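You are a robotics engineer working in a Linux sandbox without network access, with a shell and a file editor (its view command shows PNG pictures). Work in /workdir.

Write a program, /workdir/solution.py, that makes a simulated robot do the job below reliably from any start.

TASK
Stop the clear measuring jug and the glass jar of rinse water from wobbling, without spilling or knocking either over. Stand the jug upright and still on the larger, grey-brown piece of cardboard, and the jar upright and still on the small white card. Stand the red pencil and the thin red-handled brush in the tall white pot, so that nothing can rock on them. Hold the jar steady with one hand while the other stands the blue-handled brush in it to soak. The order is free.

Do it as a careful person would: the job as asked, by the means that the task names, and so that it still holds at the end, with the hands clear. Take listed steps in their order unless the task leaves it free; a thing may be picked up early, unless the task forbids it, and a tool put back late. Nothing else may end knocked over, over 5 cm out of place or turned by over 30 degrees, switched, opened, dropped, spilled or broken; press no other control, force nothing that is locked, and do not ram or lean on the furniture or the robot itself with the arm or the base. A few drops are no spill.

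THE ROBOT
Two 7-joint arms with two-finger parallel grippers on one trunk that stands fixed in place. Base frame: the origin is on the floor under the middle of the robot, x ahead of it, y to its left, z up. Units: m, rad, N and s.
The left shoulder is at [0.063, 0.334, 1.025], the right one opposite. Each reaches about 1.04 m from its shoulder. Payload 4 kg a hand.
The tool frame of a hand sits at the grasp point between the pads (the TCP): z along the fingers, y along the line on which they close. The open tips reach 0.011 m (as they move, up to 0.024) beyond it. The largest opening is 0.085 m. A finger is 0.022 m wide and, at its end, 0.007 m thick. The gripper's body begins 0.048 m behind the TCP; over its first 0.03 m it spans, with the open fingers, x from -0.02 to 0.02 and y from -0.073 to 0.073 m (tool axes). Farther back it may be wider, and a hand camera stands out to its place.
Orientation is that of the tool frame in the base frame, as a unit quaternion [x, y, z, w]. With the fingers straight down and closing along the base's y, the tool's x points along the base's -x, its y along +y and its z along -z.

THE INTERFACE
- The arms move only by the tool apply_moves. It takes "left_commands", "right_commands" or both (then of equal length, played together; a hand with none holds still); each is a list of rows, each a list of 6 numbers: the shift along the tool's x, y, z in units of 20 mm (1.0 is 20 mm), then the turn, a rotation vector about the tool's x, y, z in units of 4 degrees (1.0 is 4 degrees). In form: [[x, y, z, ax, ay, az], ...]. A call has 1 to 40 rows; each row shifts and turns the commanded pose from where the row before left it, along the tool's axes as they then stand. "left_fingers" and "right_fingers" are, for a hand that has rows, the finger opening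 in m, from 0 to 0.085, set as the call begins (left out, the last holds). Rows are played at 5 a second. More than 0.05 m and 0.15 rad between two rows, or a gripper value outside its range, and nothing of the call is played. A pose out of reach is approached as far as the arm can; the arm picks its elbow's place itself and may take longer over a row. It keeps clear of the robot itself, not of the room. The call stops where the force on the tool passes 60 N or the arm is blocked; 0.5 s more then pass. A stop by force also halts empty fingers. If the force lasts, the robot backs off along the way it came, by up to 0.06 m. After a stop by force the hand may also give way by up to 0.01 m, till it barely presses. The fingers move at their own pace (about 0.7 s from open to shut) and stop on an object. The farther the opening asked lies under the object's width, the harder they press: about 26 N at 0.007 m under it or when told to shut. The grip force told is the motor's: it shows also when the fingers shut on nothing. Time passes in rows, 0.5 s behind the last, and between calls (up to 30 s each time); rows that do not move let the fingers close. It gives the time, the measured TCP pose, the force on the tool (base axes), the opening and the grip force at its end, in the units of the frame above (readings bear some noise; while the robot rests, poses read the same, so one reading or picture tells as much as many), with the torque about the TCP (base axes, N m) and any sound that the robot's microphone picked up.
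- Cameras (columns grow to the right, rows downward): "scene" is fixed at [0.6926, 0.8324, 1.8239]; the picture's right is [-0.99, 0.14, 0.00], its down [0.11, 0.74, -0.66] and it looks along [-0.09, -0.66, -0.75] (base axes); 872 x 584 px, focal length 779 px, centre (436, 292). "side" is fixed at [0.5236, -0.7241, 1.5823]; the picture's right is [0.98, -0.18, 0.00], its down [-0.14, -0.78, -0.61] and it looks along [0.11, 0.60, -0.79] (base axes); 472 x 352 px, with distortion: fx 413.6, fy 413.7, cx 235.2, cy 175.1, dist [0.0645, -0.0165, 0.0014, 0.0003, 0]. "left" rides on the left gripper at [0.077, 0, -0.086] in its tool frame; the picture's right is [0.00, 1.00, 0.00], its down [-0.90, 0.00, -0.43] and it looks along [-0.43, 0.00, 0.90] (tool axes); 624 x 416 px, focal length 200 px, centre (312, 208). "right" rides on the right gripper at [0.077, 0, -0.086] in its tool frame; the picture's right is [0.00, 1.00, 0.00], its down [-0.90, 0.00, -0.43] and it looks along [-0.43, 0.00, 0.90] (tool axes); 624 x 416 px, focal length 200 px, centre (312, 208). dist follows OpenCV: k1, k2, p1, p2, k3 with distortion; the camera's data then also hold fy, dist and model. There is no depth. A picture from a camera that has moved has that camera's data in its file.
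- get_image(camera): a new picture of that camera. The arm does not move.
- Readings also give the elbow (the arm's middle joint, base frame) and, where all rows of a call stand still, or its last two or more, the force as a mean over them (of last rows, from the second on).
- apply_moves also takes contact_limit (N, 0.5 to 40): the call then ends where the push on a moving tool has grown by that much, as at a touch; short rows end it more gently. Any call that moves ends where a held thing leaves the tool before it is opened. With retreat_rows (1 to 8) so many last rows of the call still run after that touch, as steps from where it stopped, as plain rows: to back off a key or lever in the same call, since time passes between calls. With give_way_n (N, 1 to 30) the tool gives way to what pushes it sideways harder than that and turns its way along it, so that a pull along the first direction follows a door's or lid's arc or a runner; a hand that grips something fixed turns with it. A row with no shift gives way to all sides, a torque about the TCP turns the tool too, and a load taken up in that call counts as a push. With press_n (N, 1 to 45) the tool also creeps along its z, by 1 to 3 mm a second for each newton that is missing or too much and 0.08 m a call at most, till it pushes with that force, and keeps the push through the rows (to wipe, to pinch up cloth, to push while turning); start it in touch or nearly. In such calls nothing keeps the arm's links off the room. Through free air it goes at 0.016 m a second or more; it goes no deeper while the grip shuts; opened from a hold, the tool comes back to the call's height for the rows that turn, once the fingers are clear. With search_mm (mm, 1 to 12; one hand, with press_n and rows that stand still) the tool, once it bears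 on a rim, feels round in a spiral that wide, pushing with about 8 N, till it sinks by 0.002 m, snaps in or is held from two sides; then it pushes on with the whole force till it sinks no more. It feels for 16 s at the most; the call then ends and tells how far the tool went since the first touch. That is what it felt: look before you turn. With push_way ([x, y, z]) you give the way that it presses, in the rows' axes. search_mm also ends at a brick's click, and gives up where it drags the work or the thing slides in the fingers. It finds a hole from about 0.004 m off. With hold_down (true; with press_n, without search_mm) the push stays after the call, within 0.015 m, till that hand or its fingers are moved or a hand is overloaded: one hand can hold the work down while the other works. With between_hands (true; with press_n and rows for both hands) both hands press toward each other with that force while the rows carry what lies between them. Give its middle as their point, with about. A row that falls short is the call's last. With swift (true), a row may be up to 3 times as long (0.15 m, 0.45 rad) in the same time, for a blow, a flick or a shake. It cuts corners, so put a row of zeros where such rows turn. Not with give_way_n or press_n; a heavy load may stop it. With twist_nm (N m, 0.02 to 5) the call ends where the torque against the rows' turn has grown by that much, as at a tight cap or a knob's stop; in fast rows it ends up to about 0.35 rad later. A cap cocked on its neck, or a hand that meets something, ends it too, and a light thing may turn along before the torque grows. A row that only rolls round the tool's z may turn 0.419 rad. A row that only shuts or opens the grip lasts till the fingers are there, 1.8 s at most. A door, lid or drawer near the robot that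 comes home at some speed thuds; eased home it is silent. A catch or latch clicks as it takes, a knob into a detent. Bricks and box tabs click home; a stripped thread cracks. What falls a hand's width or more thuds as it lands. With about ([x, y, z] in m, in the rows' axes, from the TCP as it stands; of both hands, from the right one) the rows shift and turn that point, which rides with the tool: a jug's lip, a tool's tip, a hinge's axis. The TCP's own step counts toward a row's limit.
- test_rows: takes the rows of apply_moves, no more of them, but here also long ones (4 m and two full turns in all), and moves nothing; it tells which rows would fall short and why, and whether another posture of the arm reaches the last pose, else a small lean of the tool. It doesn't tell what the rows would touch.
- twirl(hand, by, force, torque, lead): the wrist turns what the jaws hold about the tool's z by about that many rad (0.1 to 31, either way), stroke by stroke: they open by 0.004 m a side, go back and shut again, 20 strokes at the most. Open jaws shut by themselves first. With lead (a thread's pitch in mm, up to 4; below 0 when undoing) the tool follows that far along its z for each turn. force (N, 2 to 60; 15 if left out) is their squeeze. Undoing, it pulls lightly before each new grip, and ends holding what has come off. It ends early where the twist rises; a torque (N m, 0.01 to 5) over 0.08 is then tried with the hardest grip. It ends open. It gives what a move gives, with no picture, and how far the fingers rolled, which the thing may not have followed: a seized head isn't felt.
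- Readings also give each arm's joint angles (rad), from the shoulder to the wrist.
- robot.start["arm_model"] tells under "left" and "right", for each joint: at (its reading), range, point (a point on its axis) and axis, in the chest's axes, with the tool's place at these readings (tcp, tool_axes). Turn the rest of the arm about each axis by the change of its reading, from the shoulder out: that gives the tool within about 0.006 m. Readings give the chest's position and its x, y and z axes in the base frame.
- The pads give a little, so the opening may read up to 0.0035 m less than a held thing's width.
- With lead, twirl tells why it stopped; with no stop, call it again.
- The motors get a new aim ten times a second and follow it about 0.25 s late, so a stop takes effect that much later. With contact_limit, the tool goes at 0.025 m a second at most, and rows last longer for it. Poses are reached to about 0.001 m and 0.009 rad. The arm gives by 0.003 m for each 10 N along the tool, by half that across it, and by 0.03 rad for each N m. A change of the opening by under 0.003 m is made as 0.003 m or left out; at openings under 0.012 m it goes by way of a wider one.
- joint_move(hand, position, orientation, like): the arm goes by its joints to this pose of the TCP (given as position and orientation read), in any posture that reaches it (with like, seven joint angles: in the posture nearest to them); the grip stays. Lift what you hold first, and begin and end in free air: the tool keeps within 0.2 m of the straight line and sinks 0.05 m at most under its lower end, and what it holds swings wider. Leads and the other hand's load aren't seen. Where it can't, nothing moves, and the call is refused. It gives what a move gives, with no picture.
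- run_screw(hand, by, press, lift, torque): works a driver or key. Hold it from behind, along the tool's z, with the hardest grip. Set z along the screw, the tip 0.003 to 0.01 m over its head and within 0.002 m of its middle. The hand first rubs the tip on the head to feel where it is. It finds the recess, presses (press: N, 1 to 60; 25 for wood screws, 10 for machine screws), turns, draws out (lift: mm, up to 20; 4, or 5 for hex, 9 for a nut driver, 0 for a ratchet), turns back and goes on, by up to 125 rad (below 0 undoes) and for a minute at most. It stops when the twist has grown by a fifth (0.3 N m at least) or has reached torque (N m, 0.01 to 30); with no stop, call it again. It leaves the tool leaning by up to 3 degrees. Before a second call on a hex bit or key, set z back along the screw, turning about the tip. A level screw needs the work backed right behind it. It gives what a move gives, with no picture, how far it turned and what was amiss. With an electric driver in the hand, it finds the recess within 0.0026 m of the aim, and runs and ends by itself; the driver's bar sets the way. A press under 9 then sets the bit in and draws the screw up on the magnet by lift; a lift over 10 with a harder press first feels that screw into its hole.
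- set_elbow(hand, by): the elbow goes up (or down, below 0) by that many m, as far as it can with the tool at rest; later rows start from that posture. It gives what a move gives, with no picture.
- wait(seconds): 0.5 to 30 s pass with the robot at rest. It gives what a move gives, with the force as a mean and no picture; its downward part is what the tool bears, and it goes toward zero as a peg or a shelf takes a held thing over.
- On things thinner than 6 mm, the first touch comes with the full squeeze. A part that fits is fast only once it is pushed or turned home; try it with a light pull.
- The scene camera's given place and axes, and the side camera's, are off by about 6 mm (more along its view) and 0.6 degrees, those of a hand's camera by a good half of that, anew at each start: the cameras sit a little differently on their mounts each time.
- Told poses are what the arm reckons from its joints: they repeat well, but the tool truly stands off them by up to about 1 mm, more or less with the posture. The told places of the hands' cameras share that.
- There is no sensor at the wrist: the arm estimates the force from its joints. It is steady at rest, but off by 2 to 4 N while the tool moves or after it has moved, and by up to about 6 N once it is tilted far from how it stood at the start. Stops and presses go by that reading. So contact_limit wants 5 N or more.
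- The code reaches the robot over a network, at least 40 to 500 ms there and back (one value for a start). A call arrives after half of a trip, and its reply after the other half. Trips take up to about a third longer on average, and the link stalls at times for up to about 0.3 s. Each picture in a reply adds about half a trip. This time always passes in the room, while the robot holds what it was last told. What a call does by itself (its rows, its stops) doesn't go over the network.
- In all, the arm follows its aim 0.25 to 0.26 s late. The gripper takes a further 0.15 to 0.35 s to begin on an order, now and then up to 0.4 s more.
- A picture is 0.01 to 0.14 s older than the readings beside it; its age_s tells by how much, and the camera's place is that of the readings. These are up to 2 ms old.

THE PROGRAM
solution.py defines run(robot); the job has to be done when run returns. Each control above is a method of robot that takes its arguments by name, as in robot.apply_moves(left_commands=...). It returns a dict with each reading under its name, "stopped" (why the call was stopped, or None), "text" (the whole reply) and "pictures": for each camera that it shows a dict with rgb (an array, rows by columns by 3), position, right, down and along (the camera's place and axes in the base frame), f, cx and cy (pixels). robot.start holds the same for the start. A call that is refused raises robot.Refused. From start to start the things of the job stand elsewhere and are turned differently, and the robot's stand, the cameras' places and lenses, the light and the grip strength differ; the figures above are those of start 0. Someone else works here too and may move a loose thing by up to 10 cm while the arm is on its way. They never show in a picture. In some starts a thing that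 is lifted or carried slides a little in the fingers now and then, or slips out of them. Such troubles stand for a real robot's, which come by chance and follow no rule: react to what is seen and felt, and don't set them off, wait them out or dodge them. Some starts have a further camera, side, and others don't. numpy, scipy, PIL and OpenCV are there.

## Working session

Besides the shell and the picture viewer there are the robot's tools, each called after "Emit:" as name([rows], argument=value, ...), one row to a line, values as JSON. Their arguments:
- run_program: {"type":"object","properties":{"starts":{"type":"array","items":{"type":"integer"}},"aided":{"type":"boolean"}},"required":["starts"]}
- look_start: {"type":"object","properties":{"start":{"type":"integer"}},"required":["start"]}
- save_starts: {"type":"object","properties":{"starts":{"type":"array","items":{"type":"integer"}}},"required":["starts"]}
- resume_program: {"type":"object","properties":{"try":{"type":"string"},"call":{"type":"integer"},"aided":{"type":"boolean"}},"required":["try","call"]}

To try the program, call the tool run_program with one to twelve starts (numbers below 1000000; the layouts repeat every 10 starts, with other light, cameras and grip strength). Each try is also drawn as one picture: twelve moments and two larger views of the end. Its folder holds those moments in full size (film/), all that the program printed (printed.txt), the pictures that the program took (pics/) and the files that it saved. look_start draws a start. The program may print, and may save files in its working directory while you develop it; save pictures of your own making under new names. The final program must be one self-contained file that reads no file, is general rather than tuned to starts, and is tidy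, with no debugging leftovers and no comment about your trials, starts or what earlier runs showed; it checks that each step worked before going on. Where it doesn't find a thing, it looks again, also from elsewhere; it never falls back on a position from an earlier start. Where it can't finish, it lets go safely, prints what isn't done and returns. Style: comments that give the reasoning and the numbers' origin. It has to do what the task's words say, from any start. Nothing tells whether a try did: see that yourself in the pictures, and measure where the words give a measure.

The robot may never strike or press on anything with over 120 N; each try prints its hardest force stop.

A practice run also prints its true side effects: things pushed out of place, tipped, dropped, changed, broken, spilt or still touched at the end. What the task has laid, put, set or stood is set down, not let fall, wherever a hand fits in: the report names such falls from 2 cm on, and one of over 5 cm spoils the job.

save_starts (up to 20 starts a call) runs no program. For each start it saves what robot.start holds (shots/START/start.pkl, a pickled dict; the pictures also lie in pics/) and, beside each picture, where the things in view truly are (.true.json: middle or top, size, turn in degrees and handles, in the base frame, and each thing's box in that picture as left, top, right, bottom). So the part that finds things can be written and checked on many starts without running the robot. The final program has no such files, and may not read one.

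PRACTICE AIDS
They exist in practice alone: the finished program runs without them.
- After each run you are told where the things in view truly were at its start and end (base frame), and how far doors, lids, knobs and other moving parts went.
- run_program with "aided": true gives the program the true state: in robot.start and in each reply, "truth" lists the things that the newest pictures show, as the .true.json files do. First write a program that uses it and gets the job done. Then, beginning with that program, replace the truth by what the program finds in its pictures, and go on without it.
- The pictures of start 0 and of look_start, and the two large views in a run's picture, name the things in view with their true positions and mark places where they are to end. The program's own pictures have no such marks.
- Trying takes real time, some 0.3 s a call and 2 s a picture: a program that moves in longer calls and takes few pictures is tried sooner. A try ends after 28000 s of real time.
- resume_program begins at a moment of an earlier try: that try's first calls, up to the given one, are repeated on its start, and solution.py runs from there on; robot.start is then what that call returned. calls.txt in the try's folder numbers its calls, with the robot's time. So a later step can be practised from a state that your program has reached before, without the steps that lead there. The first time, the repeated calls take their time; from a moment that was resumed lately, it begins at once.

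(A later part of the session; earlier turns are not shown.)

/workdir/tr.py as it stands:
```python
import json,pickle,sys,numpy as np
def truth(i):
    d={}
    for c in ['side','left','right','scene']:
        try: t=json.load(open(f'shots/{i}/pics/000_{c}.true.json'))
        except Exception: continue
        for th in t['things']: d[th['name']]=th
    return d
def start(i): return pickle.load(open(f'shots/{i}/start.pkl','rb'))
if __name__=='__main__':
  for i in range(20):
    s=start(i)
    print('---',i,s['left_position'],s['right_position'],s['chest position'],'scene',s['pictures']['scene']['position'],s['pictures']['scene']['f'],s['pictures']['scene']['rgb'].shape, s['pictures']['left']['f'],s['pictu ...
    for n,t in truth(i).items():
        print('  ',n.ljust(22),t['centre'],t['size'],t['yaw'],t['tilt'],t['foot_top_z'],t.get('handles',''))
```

View /workdir/pics/m0.png

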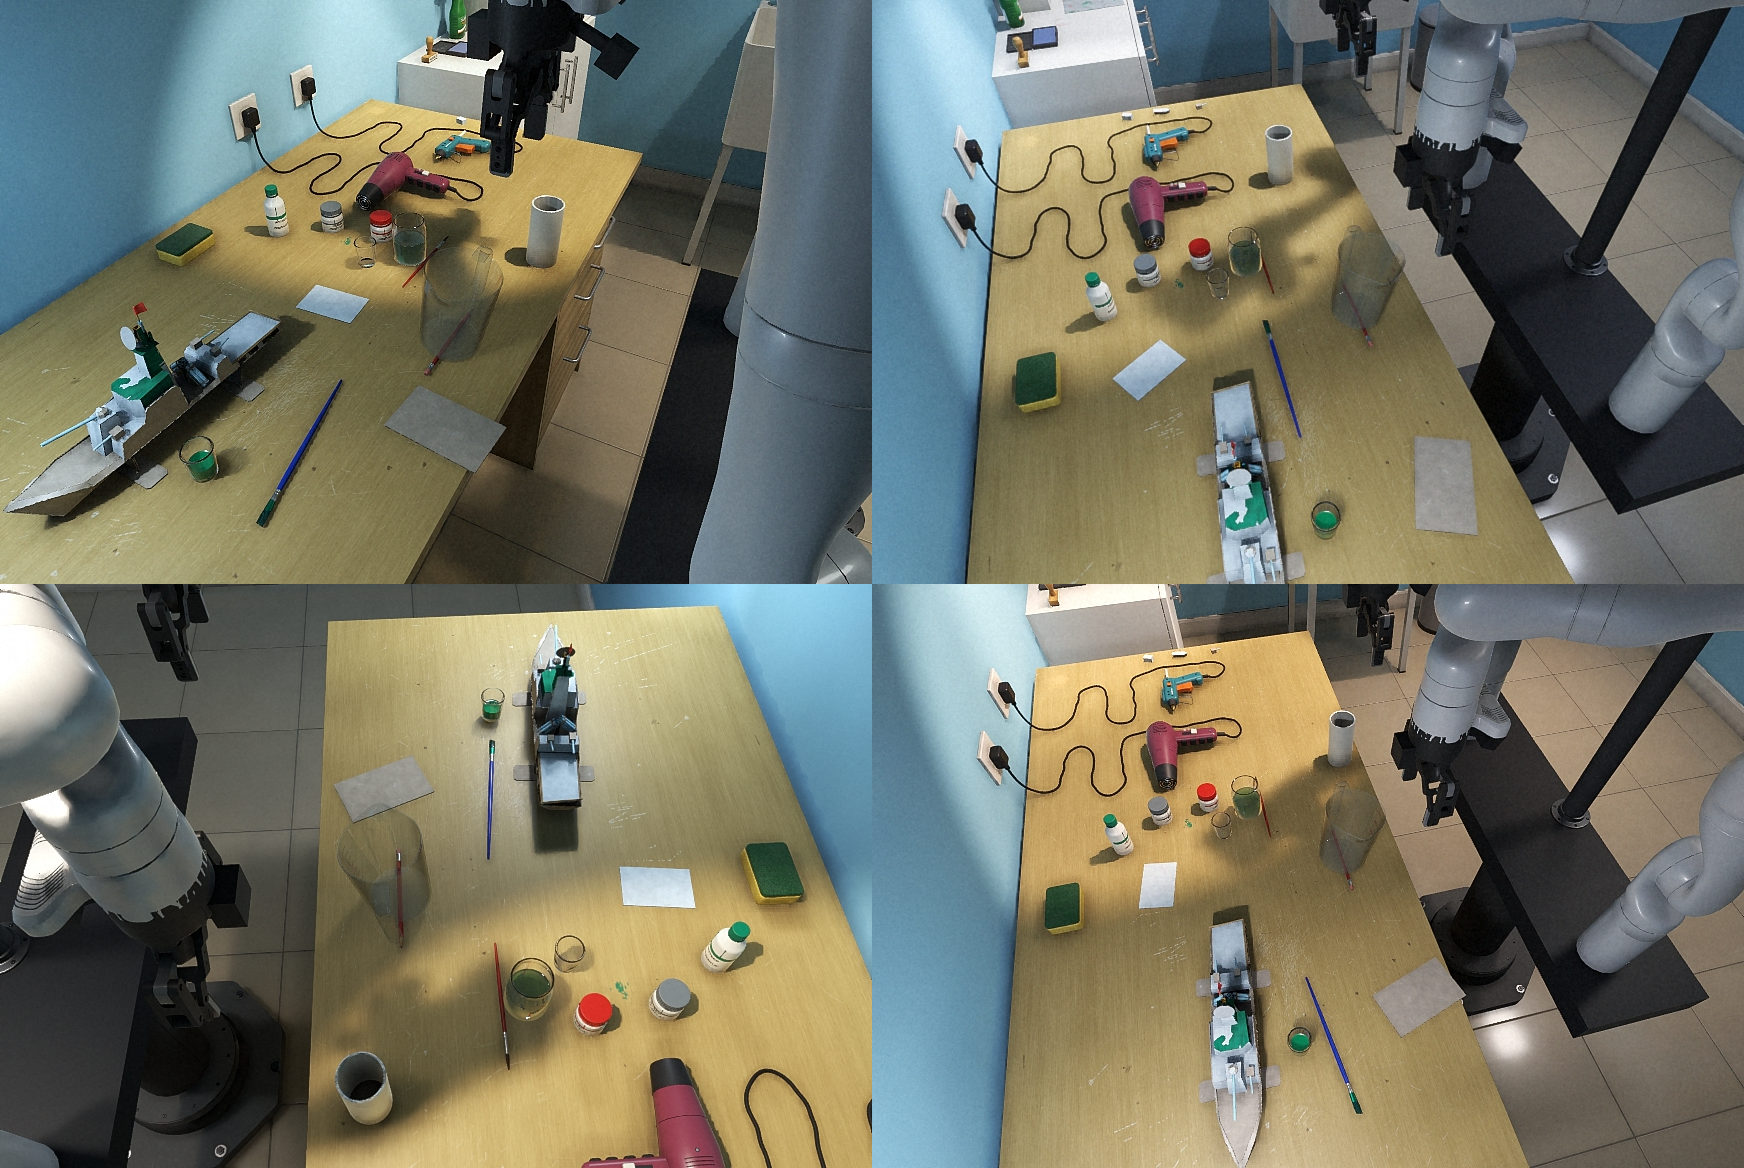

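View /workdir/pics/m1.png

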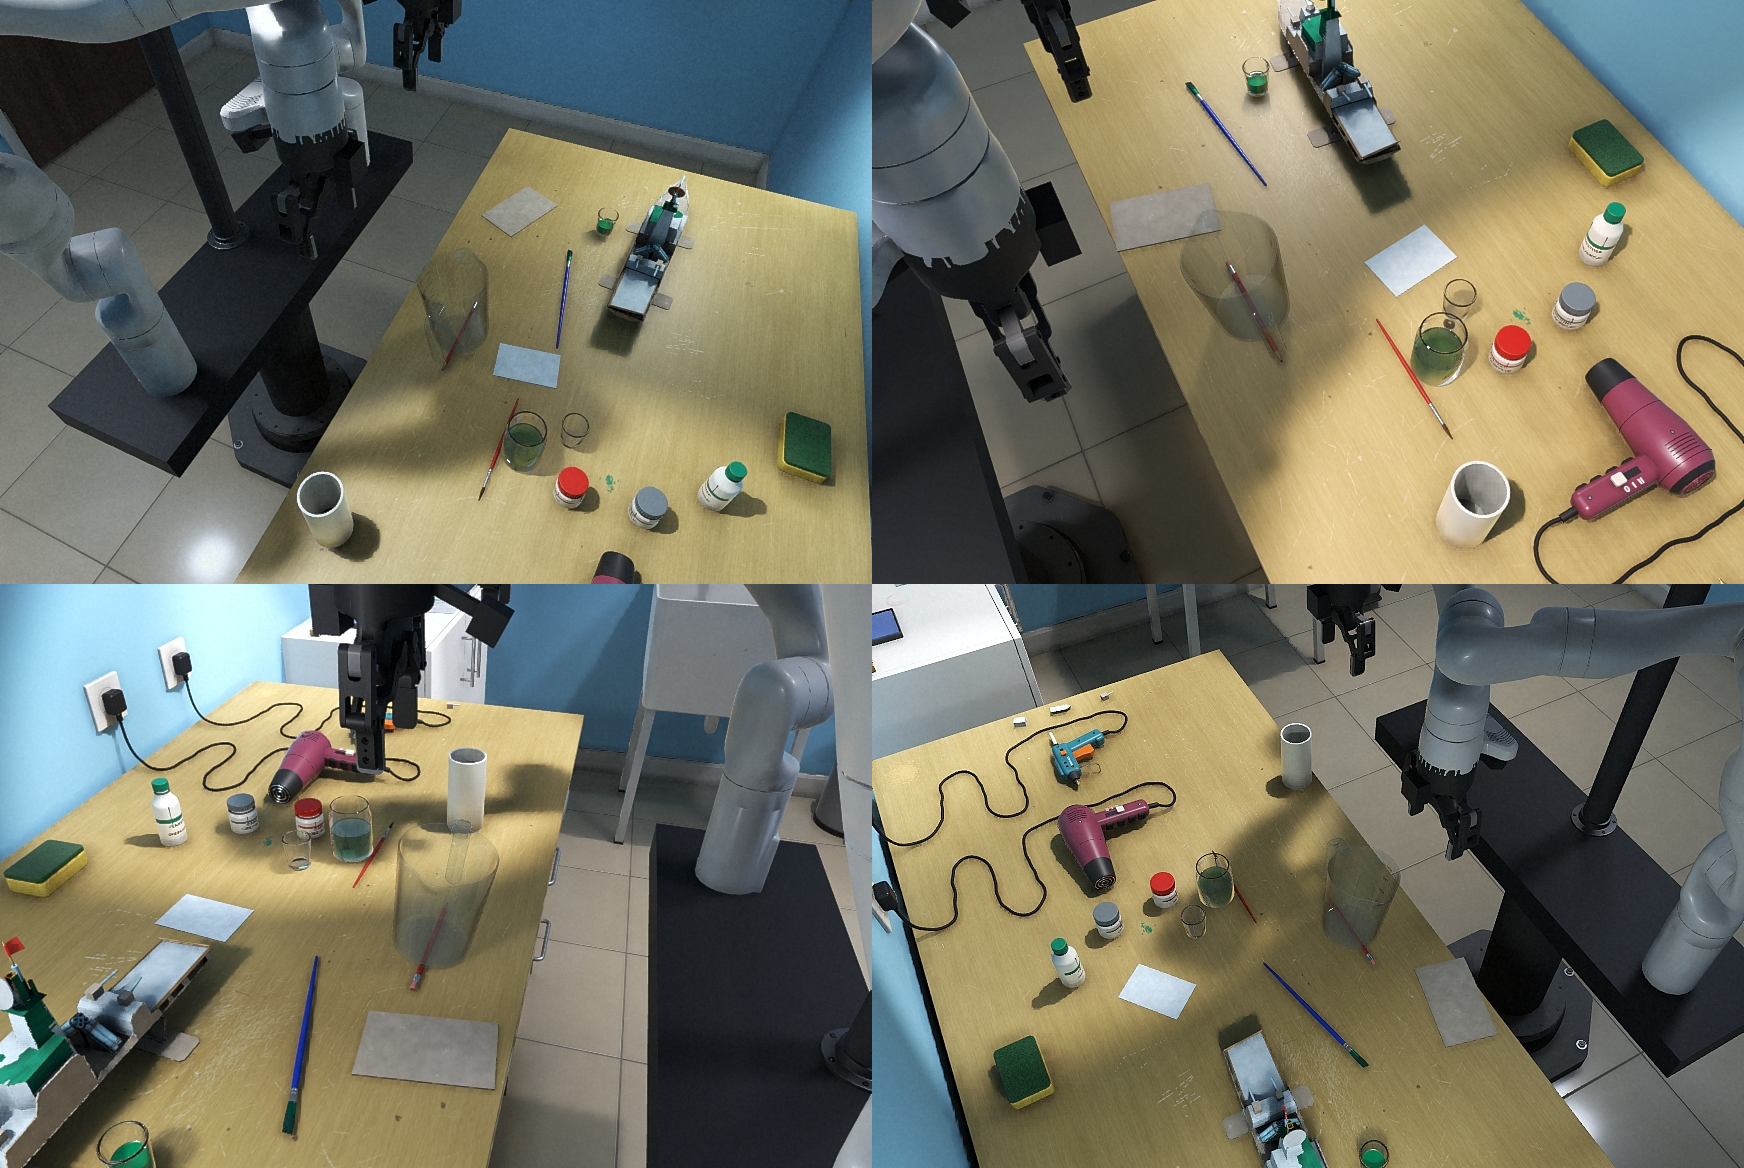

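```bash
cd /workdir; sed -i "s/t\['size'\],t\['yaw'\],t\['tilt'\],t\['foot_top_z'\]/t.get('size'),t.get('yaw'),t.get('tilt'),t.get('foot_top_z')/" tr.py; python3 tr.py | sed -n '74,140p'; python3 tr.py | grep -- '---'; python3 tr.py | awk '{print $1,$2,$3}' | grep -v -- --- | sed 's/\[.*//' | sort | uniq -c
```

```text
   flat paint brush       [0.547, 0.133, 0.754] [0.253, 0.011, 0.008] 106.0 0 [0.749, 0.758] 
   red flag               [0.734, 0.262, 0.938] [0.014, 0.003, 0.043] -96.0 0 [0.916, 0.959] 
   red paint pot cap      [0.71, -0.265, 0.798] [0.043, 0.043, 0.011] -90.0 0 [0.792, 0.803] 
   red paint pot          [0.71, -0.265, 0.775] [0.044, 0.044, 0.05] -90.0 0 [0.75, 0.8] 
   dryer switch           [0.715, -0.466, 0.8] None None None None [[0.715, -0.466, 0.801]]
   shot glass of paint    [0.629, 0.324, 0.775] [0.043, 0.042, 0.05] -90.0 0 [0.75, 0.8] 
--- 8 [0.4463, 0.1114, 1.0996] [0.404, -0.2196, 1.1594] [-0.0001, -0.0001, 1.0248] scene [0.9293 0.6626 1.9207] 802.3 (584, 872, 3) 200.1 (416, 624, 3)
   measuring jug          [0.489, -0.015, 0.829] [0.173, 0.12, 0.145] -90.0 8 [0.748, 0.909] [[0.488, -0.095, 0.836]]
   cardboard test panel   [0.419, 0.207, 0.751] [0.15, 0.09, 0.002] 76.0 0 [0.75, 0.752] 
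   rinse jar              [0.675, -0.18, 0.792] [0.064, 0.064, 0.085] -90.0 0 [0.75, 0.835] 
   white name card        [0.845, -0.044, 0.751] [0.11, 0.07, 0.002] 129.0 0 [0.75, 0.751] 
   pencil                 [0.5, 0.0, 0.754] [0.172, 0.008, 0.008] -90.0 0 [0.75, 0.758] 
   brush pot              [0.41, -0.37, 0.812] [0.06, 0.06, 0.125] 34.0 0 [0.75, 0.875] 
   round paint brush      [0.64, -0.184, 0.753] [0.188, 0.006, 0.006] -90.0 0 [0.75, 0.756] 
   flat paint brush       [0.636, 0.117, 0.754] [0.253, 0.011, 0.008] 103.0 0 [0.749, 0.758] 
   red flag               [0.784, 0.312, 0.938] [0.014, 0.003, 0.043] -96.0 0 [0.916, 0.959] 
--- 9 [0.4527, 0.0811, 1.066] [0.3312, -0.1783, 1.1872] [-0.0, 0.0001, 1.0248] scene [0.6013 0.6777 1.5209] 598.5 (584, 872, 3) 200.1 (416, 624, 3)
   measuring jug          [0.439, -0.015, 0.829] [0.173, 0.12, 0.145] -90.0 8 [0.748, 0.909] [[0.438, -0.095, 0.836]]
   cardboard test panel   [0.4, 0.25, 0.751] [0.15, 0.09, 0.002] 98.0 0 [0.75, 0.752] 
   rinse jar              [0.625, -0.18, 0.792] [0.064, 0.064, 0.085] -90.0 0 [0.75, 0.835] 
   white name card        [0.804, -0.058, 0.751] [0.11, 0.07, 0.002] -86.0 0 [0.75, 0.751] 
   pencil                 [0.45, 0.0, 0.754] [0.172, 0.008, 0.008] -90.0 0 [0.75, 0.758] 
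   brush pot              [0.532, -0.265, 0.812] [0.06, 0.06, 0.125] -99.0 0 [0.75, 0.875] 
   round paint brush      [0.59, -0.184, 0.753] [0.188, 0.006, 0.006] -90.0 0 [0.75, 0.756] 
   flat paint brush       [0.626, 0.033, 0.754] [0.253, 0.011, 0.008] 16.0 0 [0.749, 0.758] 
   red flag               [0.734, 0.312, 0.938] [0.014, 0.003, 0.043] -96.0 0 [0.916, 0.959] 
   empty shot glass       [0.69, -0.125, 0.775] [0.043, 0.042, 0.05] -90.0 0 [0.75, 0.8] 
--- 10 [0.4295, 0.1648, 1.1353] [0.3937, -0.2371, 1.187] [-0.0, 0.0001, 1.0248] scene [0.7464 0.6599 1.4882] 528.0 (584, 872, 3) 200.1 (416, 624, 3)
   measuring jug          [0.539, -0.015, 0.829] [0.173, 0.12, 0.145] -90.0 8 [0.748, 0.909] [[0.538, -0.095, 0.836]]
   cardboard test panel   [0.509, 0.177, 0.751] [0.15, 0.09, 0.002] -164.0 0 [0.75, 0.752] 
   rinse jar              [0.725, -0.18, 0.792] [0.064, 0.064, 0.085] -90.0 0 [0.75, 0.835] 
   white name card        [0.822, -0.031, 0.751] [0.11, 0.07, 0.002] 148.0 0 [0.75, 0.751] 
   pencil                 [0.55, 0.0, 0.754] [0.172, 0.008, 0.008] -90.0 0 [0.75, 0.758] 
   brush pot              [0.546, -0.443, 0.812] [0.06, 0.06, 0.125] 65.0 0 [0.75, 0.875] 
   round paint brush      [0.69, -0.184, 0.753] [0.188, 0.006, 0.006] -90.0 0 [0.75, 0.756] 
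   flat paint brush       [0.678, 0.214, 0.754] [0.253, 0.011, 0.008] -81.0 0 [0.749, 0.758] 
--- 11 [0.3715, 0.0577, 1.1469] [0.3757, -0.2659, 1.1413] [0.0001, -0.0, 1.0247] scene [ 0.5101 -0.5314  1.6335] 760.6 (584, 872, 3) 200.1 (416, 624, 3)
   measuring jug          [0.489, -0.065, 0.829] [0.173, 0.12, 0.145] -90.0 8 [0.748, 0.909] [[0.488, -0.145, 0.836]]
   cardboard test panel   [0.429, 0.111, 0.751] [0.15, 0.09, 0.002] 175.0 0 [0.75, 0.752] 
   rinse jar              [0.675, -0.23, 0.792] [0.064, 0.064, 0.085] -90.0 0 [0.75, 0.835] 
   white name card        [0.729, -0.044, 0.751] [0.11, 0.07, 0.002] 4.0 0 [0.75, 0.751] 
   pencil                 [0.5, -0.05, 0.754] [0.172, 0.008, 0.008] -90.0 0 [0.75, 0.758] 
   brush pot              [0.444, -0.339, 0.812] [0.06, 0.06, 0.125] 29.0 0 [0.75, 0.875] 
   round paint brush      [0.64, -0.234, 0.753] [0.188, 0.006, 0.006] -90.0 0 [0.75, 0.756] 
   flat paint brush       [0.586, 0.23, 0.754] [0.253, 0.011, 0.008] 101.0 0 [0.749, 0.758] 
--- 12 [0.4388, 0.1386, 1.138] [0.3281, -0.1843, 1.1919] [-0.0001, -0.0, 1.0247] scene [ 0.614  -0.7141  1.6735] 722.8 (584, 872, 3) 200.1 (416, 624, 3)
   measuring jug          [0.439, -0.015, 0.829] [0.173, 0.12, 0.145] -90.0 8 [0.748, 0.909] [[0.438, -0.095, 0.836]]
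   cardboard test panel   [0.433, 0.36, 0.751] [0.15, 0.09, 0.002] -112.0 0 [0.75, 0.752] 
   rinse jar              [0.625, -0.18, 0.792] [0.064, 0.064, 0.085] -90.0 0 [0.75, 0.835] 
   white name card        [0.845, 0.018, 0.751] [0.11, 0.07, 0.002] -146.0 0 [0.75, 0.751] 
   pencil                 [0.45, 0.0, 0.754] [0.172, 0.008, 0.008] -90.0 0 [0.75, 0.758] 
   brush pot              [0.483, -0.443, 0.812] [0.06, 0.06, 0.125] 75.0 0 [0.75, 0.875] 
   round paint brush      [0.59, -0.184, 0.753] [0.188, 0.006, 0.006] -90.0 0 [0.75, 0.756] 
   flat paint brush       [0.623, 0.095, 0.754] [0.253, 0.011, 0.008] -90.0 0 [0.749, 0.758] 
   red flag               [0.734, 0.312, 0.938] [0.014, 0.003, 0.043] -96.0 0 [0.916, 0.959] 
--- 13 [0.4107, 0.2069, 1.0864] [0.3512, -0.1347, 1.1643] [0.0001, 0.0001, 1.0248] scene [ 0.4838 -0.463   1.6484] 802.3 (584, 872, 3) 200.1 (416, 624, 3)
   measuring jug          [0.539, 0.035, 0.829] [0.173, 0.12, 0.145] -90.0 8 [0.748, 0.909] [[0.538, -0.045, 0.836]]
   cardboard test panel   [0.528, 0.265, 0.751] [0.15, 0.09, 0.002] 23.0 0 [0.75, 0.752] 
   rinse jar              [0.725, -0.13, 0.792] [0.064, 0.064, 0.085] -90.0 0 [0.75, 0.835] 
   white name card        [0.953, 0.044, 0.751] [0.11, 0.07, 0.002] -6.0 0 [0.75, 0.751] 
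   pencil                 [0.55, 0.05, 0.754] [0.172, 0.008, 0.008] -90.0 0 [0.75, 0.758] 
   brush pot              [0.502, -0.258, 0.812] [0.06, 0.06, 0.125] -68.0 0 [0.75, 0.875] 
   round paint brush      [0.69, -0.134, 0.753] [0.188, 0.006, 0.006] -90.0 0 [0.75, 0.756] 
   flat paint brush       [0.71, 0.236, 0.754] [0.253, 0.011, 0.008] 83.0 0 [0.749, 0.758] 
--- 14 [0.4356, 0.1497, 1.1032] [0.4256, -0.1721, 1.0864] [-0.0001, 0.0, 1.0248] scene [0.1666 0.7538 1.3673] 632.2 (584, 872, 3) 200.1 (416, 624, 3)
   measuring jug          [0.489, -0.015, 0.829] [0.173, 0.12, 0.145] -90.0 8 [0.748, 0.909] [[0.488, -0.095, 0.836]]
   cardboard test panel   [0.443, 0.335, 0.751] [0.15, 0.09, 0.002] 18.0 0 [0.75, 0.752] 
--- 0 [0.3632, 0.1012, 1.1662] [0.3851, -0.2512, 1.1363] [-0.0, -0.0001, 1.0248] scene [0.6926 0.8324 1.8239] 779.2 (584, 872, 3) 200.1 (416, 624, 3)
--- 1 [0.3701, 0.068, 1.1752] [0.4666, -0.3757, 1.1296] [-0.0002, 0.0, 1.0248] scene [0.1741 0.6168 1.4486] 611.1 (584, 872, 3) 200.1 (416, 624, 3)
--- 2 [0.4288, 0.1657, 1.1178] [0.3994, -0.2289, 1.1444] [-0.0, 0.0002, 1.0247] scene [0.7378 0.6666 1.6295] 595.3 (584, 872, 3) 200.1 (416, 624, 3)
--- 3 [0.3504, 0.1342, 1.1824] [0.4021, -0.2217, 1.1484] [-0.0001, 0.0001, 1.0249] scene [ 0.5822 -0.4694  1.6759] 677.8 (584, 872, 3) 200.1 (416, 624, 3)
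--- 4 [0.4375, 0.1424, 1.0914] [0.4104, -0.2081, 1.1118] [0.0001, -0.0001, 1.0248] scene [0.7216 0.6013 1.667 ] 509.9 (584, 872, 3) 200.1 (416, 624, 3)
--- 5 [0.3614, 0.1028, 1.1659] [0.3922, -0.2404, 1.1497] [0.0001, -0.0001, 1.0249] scene [ 0.7153 -0.6578  1.6293] 589.8 (584, 872, 3) 200.1 (416, 624, 3)
--- 6 [0.4345, 0.1491, 1.1138] [0.3233, -0.1923, 1.188] [0.0001, 0.0, 1.0248] scene [ 0.3756 -0.525   1.6894] 802.3 (584, 872, 3) 200.1 (416, 624, 3)
--- 7 [0.4516, 0.0872, 1.0998] [0.4373, -0.3229, 1.1139] [-0.0001, -0.0001, 1.0249] scene [0.2766 0.6028 1.3418] 673.1 (584, 872, 3) 200.1 (416, 624, 3)
--- 8 [0.4463, 0.1114, 1.0996] [0.404, -0.2196, 1.1594] [-0.0001, -0.0001, 1.0248] scene [0.9293 0.6626 1.9207] 802.3 (584, 872, 3) 200.1 (416, 624, 3)
--- 9 [0.4527, 0.0811, 1.066] [0.3312, -0.1783, 1.1872] [-0.0, 0.0001, 1.0248] scene [0.6013 0.6777 1.5209] 598.5 (584, 872, 3) 200.1 (416, 624, 3)
--- 10 [0.4295, 0.1648, 1.1353] [0.3937, -0.2371, 1.187] [-0.0, 0.0001, 1.0248] scene [0.7464 0.6599 1.4882] 528.0 (584, 872, 3) 200.1 (416, 624, 3)
--- 11 [0.3715, 0.0577, 1.1469] [0.3757, -0.2659, 1.1413] [0.0001, -0.0, 1.0247] scene [ 0.5101 -0.5314  1.6335] 760.6 (584, 872, 3) 200.1 (416, 624, 3)
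--- 12 [0.4388, 0.1386, 1.138] [0.3281, -0.1843, 1.1919] [-0.0001, -0.0, 1.0247] scene [ 0.614  -0.7141  1.6735] 722.8 (584, 872, 3) 200.1 (416, 624, 3)
--- 13 [0.4107, 0.2069, 1.0864] [0.3512, -0.1347, 1.1643] [0.0001, 0.0001, 1.0248] scene [ 0.4838 -0.463   1.6484] 802.3 (584, 872, 3) 200.1 (416, 624, 3)
--- 14 [0.4356, 0.1497, 1.1032] [0.4256, -0.1721, 1.0864] [-0.0001, 0.0, 1.0248] scene [0.1666 0.7538 1.3673] 632.2 (584, 872, 3) 200.1 (416, 624, 3)
--- 15 [0.4447, 0.1176, 1.129] [0.3705, -0.2728, 1.1756] [0.0001, -0.0, 1.0249] scene [ 0.145  -1.0246  1.7335] 802.3 (584, 872, 3) 200.1 (416, 624, 3)
--- 16 [0.4418, 0.127, 1.0663] [0.3843, -0.2541, 1.1738] [0.0001, 0.0, 1.0251] scene [ 0.9167 -0.6446  1.9879] 802.3 (584, 872, 3) 200.1 (416, 624, 3)
--- 17 [0.4522, 0.0833, 1.1084] [0.4003, -0.2264, 1.1595] [-0.0001, -0.0001, 1.0246] scene [0.6825 0.5046 1.5219] 579.3 (584, 872, 3) 200.1 (416, 624, 3)
--- 18 [0.4373, 0.1402, 1.1273] [0.4577, -0.2931, 1.0908] [-0.0001, 0.0, 1.0248] scene [0.685  0.6219 1.516 ] 709.9 (584, 872, 3) 200.1 (416, 624, 3)
--- 19 [0.3576, 0.1166, 1.1742] [0.3999, -0.2269, 1.1533] [0.0, 0.0001, 1.0249] scene [0.8121 0.5304 1.5905] 695.3 (584, 872, 3) 200.1 (416, 624, 3)
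     20 brush pot 
     20 cardboard test panel
      2 dryer switch 
      2 empty shot glass
     20 flat paint brush
     20 measuring jug 
     20 pencil 
     10 red flag 
      5 red paint pot
     20 rinse jar 
     20 round paint brush
      2 shot glass of
     20 white name card
```

```bash
cd /workdir; python3 -c "
import cv2,numpy as np,json
ims=[]
for i in [1,3,5,6,7,9]:
    im=cv2.imread(f'shots/{i}/pics/000_scene.png')
    t=[t for t in json.load(open(f'shots/{i}/pics/000_scene.true.json'))['things'] if t['name']=='measuring jug'][0]
    l,tp,r,b=t['box']; cx,cy=(l+r)//2,(tp+b)//2
    c=cv2.getRectSubPix(im,(190,190),(cx,cy))
    ims.append(cv2.resize(c,(570,570),interpolation=cv2.INTER_CUBIC))
cv2.imwrite('pics/z.png',np.vstack([np.hstack(ims[:3]),np.hstack(ims[3:])]))
"
```

```text
(no output)
```

View /workdir/pics/z.png

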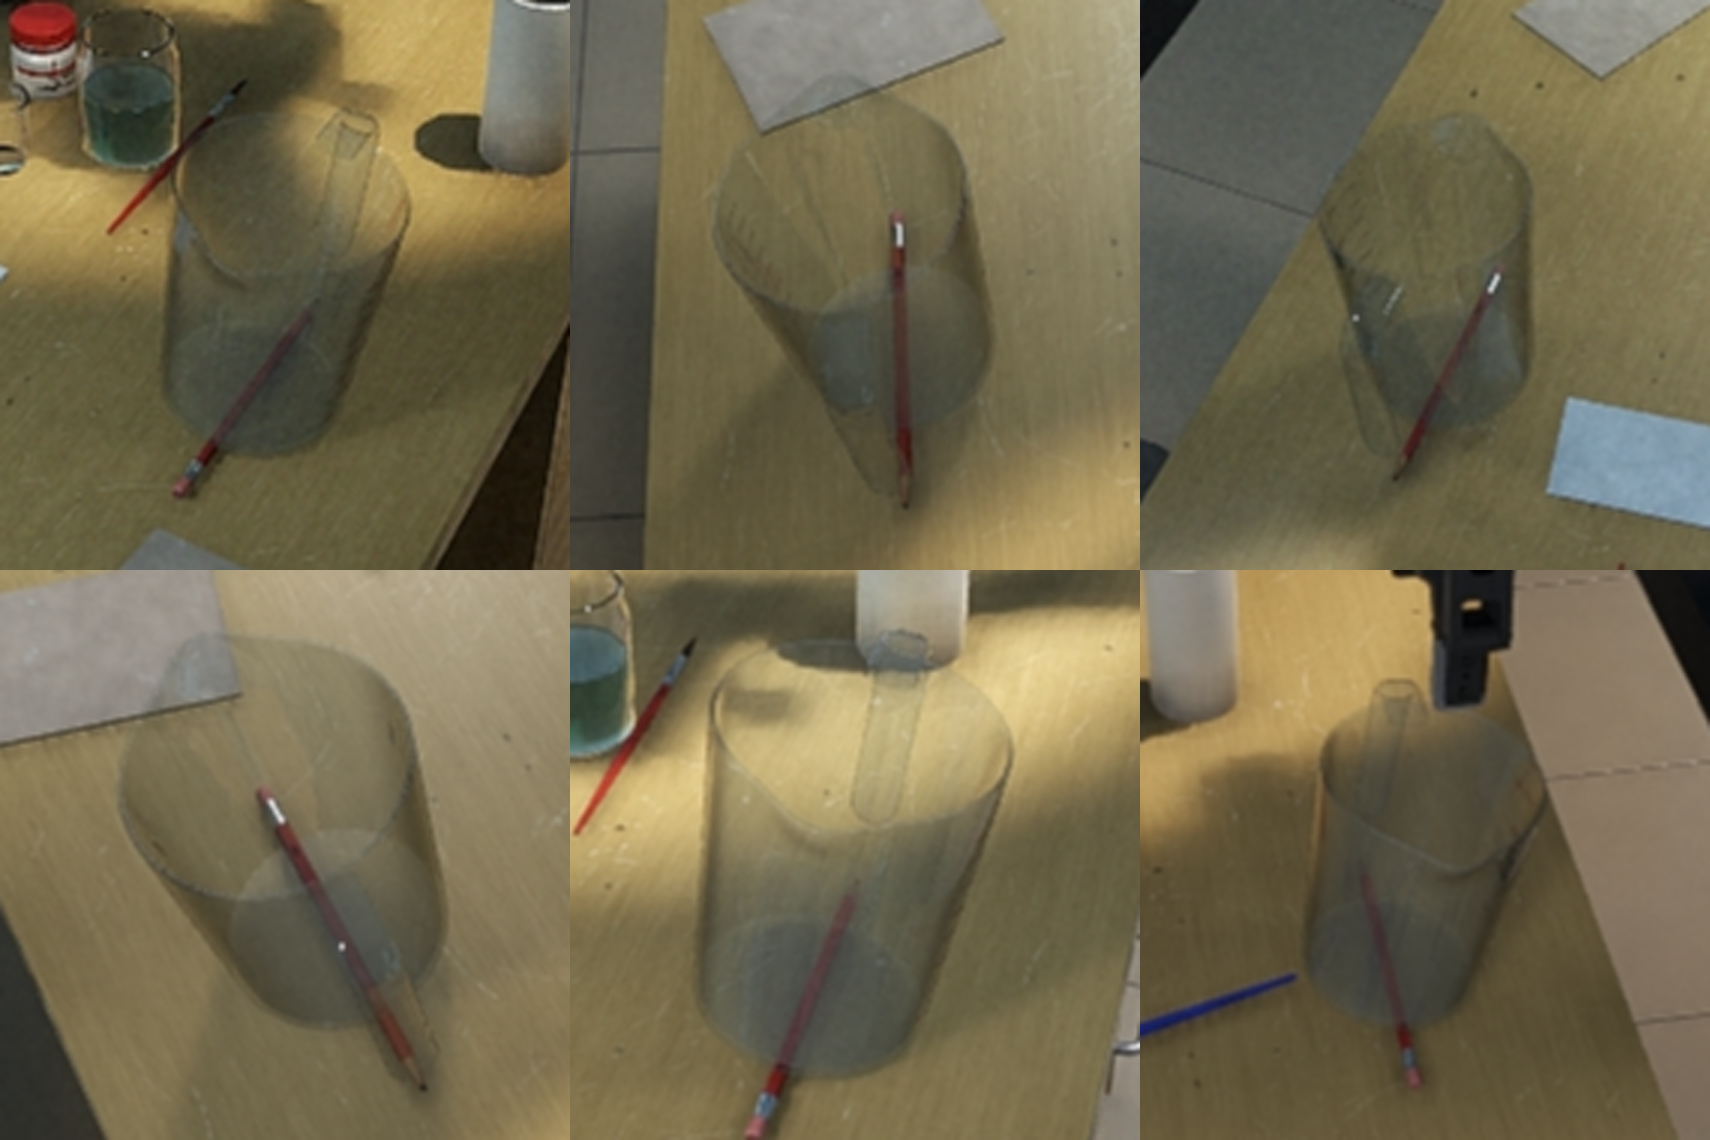

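```bash
mkdir -p /workdir/dev && cd /workdir && cat > dev/base0.py <<'E'
import numpy as np, pickle, time
from scipy.spatial.transform import Rotation as Rot, Slerp
def ori(az, pitch, roll=0.0):
    a,p=np.radians(az),np.radians(pitch)
    z=np.array([np.cos(p)*np.cos(a),np.cos(p)*np.sin(a),-np.sin(p)])
    x=np.array([np.sin(p)*np.cos(a),np.sin(p)*np.sin(a),np.cos(p)])
    R=np.column_stack([x,np.cross(z,x),z])
    return R@Rot.from_rotvec([0,0,np.radians(roll)]).as_matrix()
class B:
    def __init__(s,robot):
        s.r=robot; s.st=robot.start; s.truth={}
        s.upd(robot.start)
    def upd(s,rep):
        s.st={**s.st,**rep}
        for t in rep.get('truth',[]) if isinstance(rep.get('truth'),list) else []:
            s.truth[t['name']]=t
        return rep
    def pose(s,h): return np.array(s.st[h+'_position']),Rot.from_quat(s.st[h+'_orientation']).as_matrix()
    def rows(s,h,p1,R1,v=0.04,w=0.12):
        p0,R0=s.pose(h); p1=np.array(p1,float)
        rv=Rot.from_matrix(R0.T@R1).as_rotvec()
        n=max(1,int(np.ceil(max(np.linalg.norm(p1-p0)/v,np.linalg.norm(rv)/w))))
        out=[];R=R0
        for i in range(n):
            out.append(list(R.T@(p1-p0)/n/0.02)+list(np.degrees(rv/n)/4))
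            R=R@Rot.from_rotvec(rv/n).as_matrix()
        return [[float(x) for x in r] for r in out]
    def go(s,h,p,R=None,v=0.04,w=0.12,f=None,**kw):
        if R is None: R=s.pose(h)[1]
        rows=s.rows(h,p,R,v,w)
        for i in range(0,len(rows),40):
            a={h+'_commands':rows[i:i+40],**kw}
            if f is not None: a[h+'_fingers']=f
            rep=s.upd(s.r.apply_moves(**a))
            if rep['stopped']: break
        q,Q=s.pose(h)
        print(h,'go',np.round(p,4),'err',np.round((q-p)*1000,1),round(np.degrees(Rot.from_matrix(Q.T@R).magnitude()),2),rep['stopped'],'F',s.st[h+'_contact_force'],'w',s.st[h+'_width'],s.st[h+'_grip_force'],'q',s.st[h+'_joint angles'],'t',s.st['time_s'],list(rep.get('pictures',{})))
        return rep
    def grip(s,h,f,n=5):
        rep=s.upd(s.r.apply_moves(**{h+'_commands':[[0]*6]*n,h+'_fingers':f}))
        print(h,'grip',f,'w',s.st[h+'_width'],s.st[h+'_grip_force'],'F',s.st[h+'_contact_force'],s.st[h+'_wrist_torque'],rep['stopped'])
        return rep
    def pic(s,c):
        rep=s.upd(s.r.get_image(camera=c)); return rep['pictures'][c]
    def show(s,*names):
        for n in names: print('   T',{k:v for k,v in s.truth[n].items() if k not in('box','size')})
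E
cat dev/base0.py > solution.py; cat >> solution.py <<'E'
def run(robot):
    b=B(robot)
    print(type(robot.start['truth']), str(robot.start['truth'])[:300])
    print([m for m in dir(robot) if not m.startswith('_')])
    rep=robot.test_rows(left_commands=b.rows('left',[0.95,0.1,0.9],ori(180,90)))
    print(rep)
    rep=b.go('left',[0.5,0.3,1.15],ori(180,90))
    print(rep['text'])
    rep=b.go('right',[0.6,-0.15,1.05],ori(180,90))
    b.pic('right')
    b.go('right',[0.6,-0.15,1.05],ori(-90,90))
    b.pic('right')
    b.go('right',[0.55,-0.1,1.05],ori(0,90))
    b.pic('right')
    b.go('right',[0.46,0.0,0.97],ori(0,90))
    b.pic('right')
    b.go('right',[0.45,-0.18,0.9],ori(60,25))
    b.pic('right');b.pic('scene');b.pic('left')
    b.go('right',[0.62,-0.2,0.88],ori(15,35))
    b.pic('right');b.pic('scene');b.pic('left');b.pic('side')
    print(b.truth)
E
```

```text
(no output)
```

Emit:
run_program(starts=[0], aided=true)

```text
start 0: the program ran to its end; ended at 18 s after 19 calls; force stops 0; side effects: none; picture: runs/002_start0/film.png
truly, at the start (base frame, m): measuring jug middle [0.539, -0.015, 0.829], turned -90.0 degrees; cardboard test panel middle [0.509, 0.177, 0.751], turned -164.0 degrees; rinse jar middle [0.725, -0.18, 0.792], turned -90.0 degrees; white name card middle [0.822, -0.031, 0.751], turned 148.0 degrees; pencil middle [0.55, 0.0, 0.754], turned -90.0 degrees; brush pot middle [0.546, -0.443, 0.812], turned 65.0 degrees; round paint brush middle [0.69, -0.184, 0.753], turned -90.0 degrees; flat paint brush middle [0.678, 0.214, 0.754], turned -81.0 degrees
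truly, at the end (base frame, m): measuring jug middle [0.539, -0.015, 0.829], turned -90.0 degrees; cardboard test panel middle [0.509, 0.177, 0.751], turned -164.0 degrees; rinse jar middle [0.725, -0.18, 0.792], turned -90.0 degrees; white name card middle [0.822, -0.031, 0.751], turned 148.0 degrees; pencil middle [0.55, 0.0, 0.754], turned -90.0 degrees; brush pot middle [0.546, -0.443, 0.812], turned 65.0 degrees; round paint brush middle [0.69, -0.184, 0.753], turned -90.0 degrees; flat paint brush middle [0.678, 0.214, 0.754], turned -81.0 degrees; red paint pot cap middle [0.81, -0.215, 0.798], turned -90.0 degrees; empty shot glass middle [0.79, -0.125, 0.775], turned -90.0 degrees; red paint pot middle [0.81, -0.215, 0.775], turned -90.0 degrees; dryer switch middle [0.815, -0.416, 0.8], slid to -0.0 (shut 0.0, open 0.022); grey paint pot cap middle [0.92, -0.2, 0.798], turned -90.0 degrees; grey paint pot middle [0.92, -0.2, 0.775], turned -90.0 degrees; hair dryer middle [0.836, -0.373, 0.778], turned -90.0 degrees; red flag middle [0.834, 0.312, 0.938], turned -96.0 degrees
truly, parts that move: dryer switch slides from 0 (shut) to 22 (open) mm: -0 at the start, -0 to -0 on the way, -0 at the end
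0, 'tilt': 0, 'foot_top_z': [0.75, 0.752]}, 'rinse jar': {'name': 'rinse jar', 'centre': [0.725, -0.18, 0.792], 'size': [0.064, 0.064, 0.085], 'yaw': -90.0, 'tilt': 0, 'foot_top_z': [0.75, 0.835]}, 'white name card': {'name': 'white name card', 'centre': [0.822, -0.031, 0.751], 'size': [0.11, 0.07, 0.002], 'yaw': 148.0, 'tilt': 0, 'foot_top_z': [0.75, 0.751]}, 'pencil': {'name': 'pencil', 'centre': [0.55, 0.0, 0.754], 'size': [0.172, 0.008, 0.008], 'yaw': -90.0, 'tilt': 0, 'foot_top_z': [0.75, 0.758]}, 'brush pot': {'name': 'brush pot', 'centre': [0.546, -0.443, 0.812], 'size': [0.06, 0.06, 0.125], 'yaw': 65.0, 'tilt': 0, 'foot_top_z': [0.75, 0.875]}, 'round paint brush': {'name': 'round paint brush', 'centre': [0.69, -0.184, 0.753], 'size': [0.188, 0.006, 0.006], 'yaw': -90.0, 'tilt': 0, 'foot_top_z': [0.75, 0.756]}, 'flat paint brush': {'name': 'flat paint brush', 'centre': [0.678, 0.214, 0.754], 'size': [0.253, 0.011, 0.008], 'yaw': -81.0, 'tilt': 0, 'foot_top_z': [0.749, 0.758]}, 'red flag': {'name': 'red flag', 'centre': [0.834, 0.312, 0.938], 'size': [0.014, 0.003, 0.043], 'yaw': -96.0, 'tilt': 0, 'foot_top_z': [0.916, 0.959]}, 'shot glass of paint': {'name': 'shot glass of paint', 'centre': [0.729, 0.373, 0.775], 'size': [0.043, 0.042, 0.05], 'yaw': -90.0, 'tilt': 0, 'foot_top_z': [0.75, 0.8]}, 'red paint pot cap': {'name': 'red paint pot cap', 'centre': [0.81, -0.215, 0.798], 'size': [0.043, 0.043, 0.011], 'yaw': -90.0, 'tilt': 0, 'foot_top_z': [0.792, 0.803]}, 'empty shot glass': {'name': 'empty shot glass', 'centre': [0.79, -0.125, 0.775], 'size': [0.043, 0.042, 0.05], 'yaw': -90.0, 'tilt': 0, 'foot_top_z': [0.75, 0.8]}, 'red paint pot': {'name': 'red paint pot', 'centre': [0.81, -0.215, 0.775], 'size': [0.044, 0.044, 0.05], 'yaw': -90.0, 'tilt': 0, 'foot_top_z':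 [0.75, 0.8]}, 'grey paint pot cap': {'name': 'grey paint pot cap', 'centre': [0.92, -0.2, 0.798], 'size': [0.043, 0.043, 0.011], 'yaw': -90.0, 'tilt': 0, 'foot_top_z': [0.792, 0.803]}, 'dryer switch': {'name': 'dryer switch', 'centre': [0.815, -0.416, 0.8], 'handles': [[0.815, -0.416, 0.801]], 'moves': 'slides', 'axis': [1.0, 0.0, 0.07], 'now': -0.0, 'shut_open': [0.0, 0.022]}, 'grey paint pot': {'name': 'grey paint pot', 'centre': [0.92, -0.2, 0.775], 'size': [0.044, 0.044, 0.05], 'yaw': -90.0, 'tilt': 0, 'foot_top_z': [0.75, 0.8]}, 'hair dryer': {'name': 'hair dryer', 'centre': [0.836, -0.373, 0.778], 'size': [0.173, 0.19, 0.07], 'yaw': -90.0, 'tilt': 8, 'foot_top_z': [0.726, 0.829]}}
```

```bash
cd /workdir; ls -R runs/002_start0 | head -90; head -c 5000 runs/002_start0/printed.txt; cat runs/002_start0/calls.txt | cut -c1-200
```

```text
runs/002_start0:
calls.txt
film
film.png
pics
printed.txt
solution.py

runs/002_start0/film:
00_0s.png
01_0s.png
02_8s.png
03_8s.png
04_16s.png
05_16s.png
06_16s.png
07_16s.png
08_18s.png
09_18s.png
10_18s.png
11_18s.png

runs/002_start0/pics:
000_left.json
000_left.png
000_right.json
000_right.png
000_scene.json
000_scene.png
000_side.json
000_side.png
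004_right.json
004_right.png
007_right.json
007_right.png
009_right.json
009_right.png
011_right.json
011_right.png
014_right.json
014_right.png
015_scene.json
015_scene.png
016_left.json
016_left.png
018_right.json
018_right.png
019_scene.json
019_scene.png
020_left.json
020_left.png
021_side.json
021_side.png
<class 'list'> [{'name': 'measuring jug', 'centre': [0.539, -0.015, 0.829], 'size': [0.173, 0.12, 0.145], 'yaw': -90.0, 'tilt': 8, 'foot_top_z': [0.748, 0.909], 'handles': [[0.538, -0.095, 0.836]]}, {'name': 'cardboard test panel', 'centre': [0.509, 0.177, 0.751], 'size': [0.15, 0.09, 0.002], 'yaw': -164.0, 'tilt'
['Refused', 'start']
{'stopped': None, 'text': 'left hand would fall short: row 10, 11, 12, 13, 14, 15, 16, 17 (row 10: joint 4 at its end (1 is at the shoulder); short by 0.019 m and 0.0 rad; no clear posture reaches the last pose from here)', 'left hand would fall short': 'row 10, 11, 12, 13, 14, 15, 16, 17 (row 10: joint 4 at its end (1 is at the shoulder); short by 0.019 m and 0.0 rad; no clear posture reaches the last pose from here)', 'truth': [{'name': 'measuring jug', 'centre': [0.539, -0.015, 0.829], 'size': [0.173, 0.12, 0.145], 'yaw': -90.0, 'tilt': 8, 'foot_top_z': [0.748, 0.909], 'handles': [[0.538, -0.095, 0.836]]}, {'name': 'cardboard test panel', 'centre': [0.509, 0.177, 0.751], 'size': [0.15, 0.09, 0.002], 'yaw': -164.0, 'tilt': 0, 'foot_top_z': [0.75, 0.752]}, {'name': 'rinse jar', 'centre': [0.725, -0.18, 0.792], 'size': [0.064, 0.064, 0.085], 'yaw': -90.0, 'tilt': 0, 'foot_top_z': [0.75, 0.835]}, {'name': 'white name card', 'centre': [0.822, -0.031, 0.751], 'size': [0.11, 0.07, 0.002], 'yaw': 148.0, 'tilt': 0, 'foot_top_z': [0.75, 0.751]}, {'name': 'pencil', 'centre': [0.55, 0.0, 0.754], 'size': [0.172, 0.008, 0.008], 'yaw': -90.0, 'tilt':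 0, 'foot_top_z': [0.75, 0.758]}, {'name': 'brush pot', 'centre': [0.546, -0.443, 0.812], 'size': [0.06, 0.06, 0.125], 'yaw': 65.0, 'tilt': 0, 'foot_top_z': [0.75, 0.875]}, {'name': 'round paint brush', 'centre': [0.69, -0.184, 0.753], 'size': [0.188, 0.006, 0.006], 'yaw': -90.0, 'tilt': 0, 'foot_top_z': [0.75, 0.756]}, {'name': 'flat paint brush', 'centre': [0.678, 0.214, 0.754], 'size': [0.253, 0.011, 0.008], 'yaw': -81.0, 'tilt': 0, 'foot_top_z': [0.749, 0.758]}], 'pictures': {}}
left go [0.5  0.3  1.15] err [-0.1 -0.8  0. ] 0.11 None F [0.5, -0.1, 0.3] w 0.0852 0.1 q [0.023, 0.312, -0.066, 1.15, 0.021, 1.679, 3.056] t 2.9 []
time_s: 2.9
left_position: [0.4999, 0.2992, 1.15]
left_orientation: [-0.001, 1.0, 0.0, 0.0]
left_contact_force: [0.5, -0.1, 0.3]
left_wrist_torque: [0.02, -0.07, 0.11]
left_width: 0.0852
left_grip_force: 0.1
left_joint angles: [0.023, 0.312, -0.066, 1.15, 0.021, 1.679, 3.056]
left_elbow: [0.1891, 0.3319, 1.4249]
right_position: [0.3851, -0.2512, 1.1363]
right_orientation: [-0.001, 1.0, -0.001, 0.0]
right_contact_force: [0.3, 0.8, -0.1]
right_wrist_torque: [-0.16, -0.07, 0.01]
right_width: 0.0852
right_grip_force: 0.2
right_joint angles: [-0.876, 0.398, -1.618, 1.494, 0.401, 1.662, 2.436]
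right_elbow: [0.151, -0.4592, 1.4149]
left joints allow a turn about the tool's z of: [0.0, -6.283]
chest position: [-0.0, -0.0001, 1.0248]
chest axes: [[1.0, 0.0, 0.0], [0.0, 1.0, 0.0], [0.0, 0.0, 1.0]]
right go [ 0.6  -0.15  1.05] err [0.  1.2 0.1] 0.47 None F [-0.8, 0.1, -0.2] w 0.0852 0.1 q [-0.056, 0.855, -1.114, 0.883, 0.754, 1.737, 2.423] t 4.9 []
right go [ 0.6  -0.15  1.05] err [-1.9 -0.8 -0.8] 40.47 None F [-1.8, 0.7, 0.3] w 0.0852 0.0 q [-0.091, 1.14, -1.876, 0.932, 1.382, 2.046, 3.054] t 7.8 []
right go [ 0.55 -0.1   1.05] err [ 46.5 -50.5  -1.7] 129.59 None F [-1.2, 1.0, 0.3] w 0.0852 0.0 q [-0.094, 1.141, -1.876, 0.941, 1.379, 2.044, 3.061] t 8.7 []
right go [0.46 0.   0.97] err [ 135.1 -148.9   78.2] 129.07 None F [-0.4, 0.3, 0.2] w 0.0852 0.1 q [-0.093, 1.141, -1.878, 0.944, 1.377, 2.044, 3.065] t 9.6 []
right go [ 0.45 -0.18  0.9 ] err [ 1.  -1.  -0.9] 0.18 None F [0.1, 2.0, 1.5] w 0.0852 0.0 q [-1.098, 1.157, -1.138, 2.426, 0.705, -0.227, 0.803] t 15.5 []
right go [ 0.62 -0.2   0.88] err [-0.7  0.   0.1] 0.51 None F [-1.5, 2.7, 0.6] w 0.0852 0.0 q [-0.319, 0.794, -0.723, 2.264, -0.342, -0.815, 0.665] t 17.9 []
{'measuring jug': {'name': 'measuring jug', 'centre': [0.539, -0.015, 0.829], 'size': [0.173, 0.12, 0.145], 'yaw': -90.0, 'tilt': 8, 'foot_top_z': [0.748, 0.909], 'handles': [[0.538, -0.095, 0.836]]}, 'cardboard test panel': {'name': 'cardboard test panel', 'centre': [0.509, 0.177, 0.751], 'size': [0.15, 0.09, 0.002], 'yaw': -164.0, 'tilt': 0, 'foot_top_z': [0.75, 0.752]}, 'rinse jar': {'name': 'rinse jar', 'centre': [0.725, -0.18, 0.792], 'size': [0.064, 0.064, 0.085], 'yaw': -90.0, 'tilt': 0, 'foot_top_z': [0.75, 0.835]}, 'white name card': {'name': 'white name card', 'centre': [0.822, -0.031, 0.751], 'size': [0.11, 0.07, 0.002], 'yaw': 148.0, 'tilt':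 0, 'foot_top_z': [0.75, 0.751]}, 'pencil': {'name': 'pencil', 'centre': [0.55, 0.0, 0.754], 'size': [0.172, 0.008, 0.008], 'yaw': -90.0, 'tilt': 0, 'foot_top_z': [0.75, 0.758]}, 'brush pot': {'name': 'brush pot', 'centre': [0.546, -0.443, 0.812], 'size': [0.06, 0.06, 0.125], 'yaw': 65.0, 'tilt': 0, 'foot_top_z': [0.75, 0.875]}, 'round paint brush': {'name': 'round paint brush', 'centre': [0.69, -0.184, 0.753], 'size': [0.188, 0.006, 0.006], 'yaw': -90.0, 'tilt': 1 0.1 s test_rows
2 2.9 s apply_moves
3 4.9 s apply_moves
4 5.0 s get_image
5 7.8 s apply_moves
6 7.8 s get_image
7 8.7 s apply_moves
8 8.8 s get_image
9 9.6 s apply_moves
10 9.7 s get_image
11 15.5 s apply_moves
12 15.6 s get_image
13 15.7 s get_image
14 15.8 s get_image
15 17.9 s apply_moves
16 18.0 s get_image
17 18.1 s get_image
18 18.2 s get_image
19 18.4 s get_image
```

```bash
cd /workdir; cat > mont.py <<'E'
import sys,cv2,numpy as np
def mont(files,out='pics/z.png',cols=2,w=872):
    ims=[]
    for f in files:
        im=cv2.imread(f) if isinstance(f,str) else f
        h=int(w*2/3); im=cv2.resize(im,(w,h),interpolation=cv2.INTER_CUBIC if im.shape[1]<w else cv2.INTER_AREA)
        if isinstance(f,str): cv2.putText(im,f.split('/')[-1],(5,15),0,0.5,(0,255,255),1)
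        ims.append(im)
    while len(ims)%cols: ims.append(np.zeros_like(ims[0]))
    cv2.imwrite(out,np.vstack([np.hstack(ims[i:i+cols]) for i in range(0,len(ims),cols)]))
if __name__=='__main__':
    a=sys.argv[1:]; cols=2; w=872
    if a[0].startswith('-'): cols,w=map(int,a[0][1:].split('x')); a=a[1:]
    mont(a,cols=cols,w=w)
E
P=runs/002_start0/pics; python3 mont.py $P/004_right.png $P/014_right.png $P/018_right.png $P/019_scene.png
```

```text
(no output)
```

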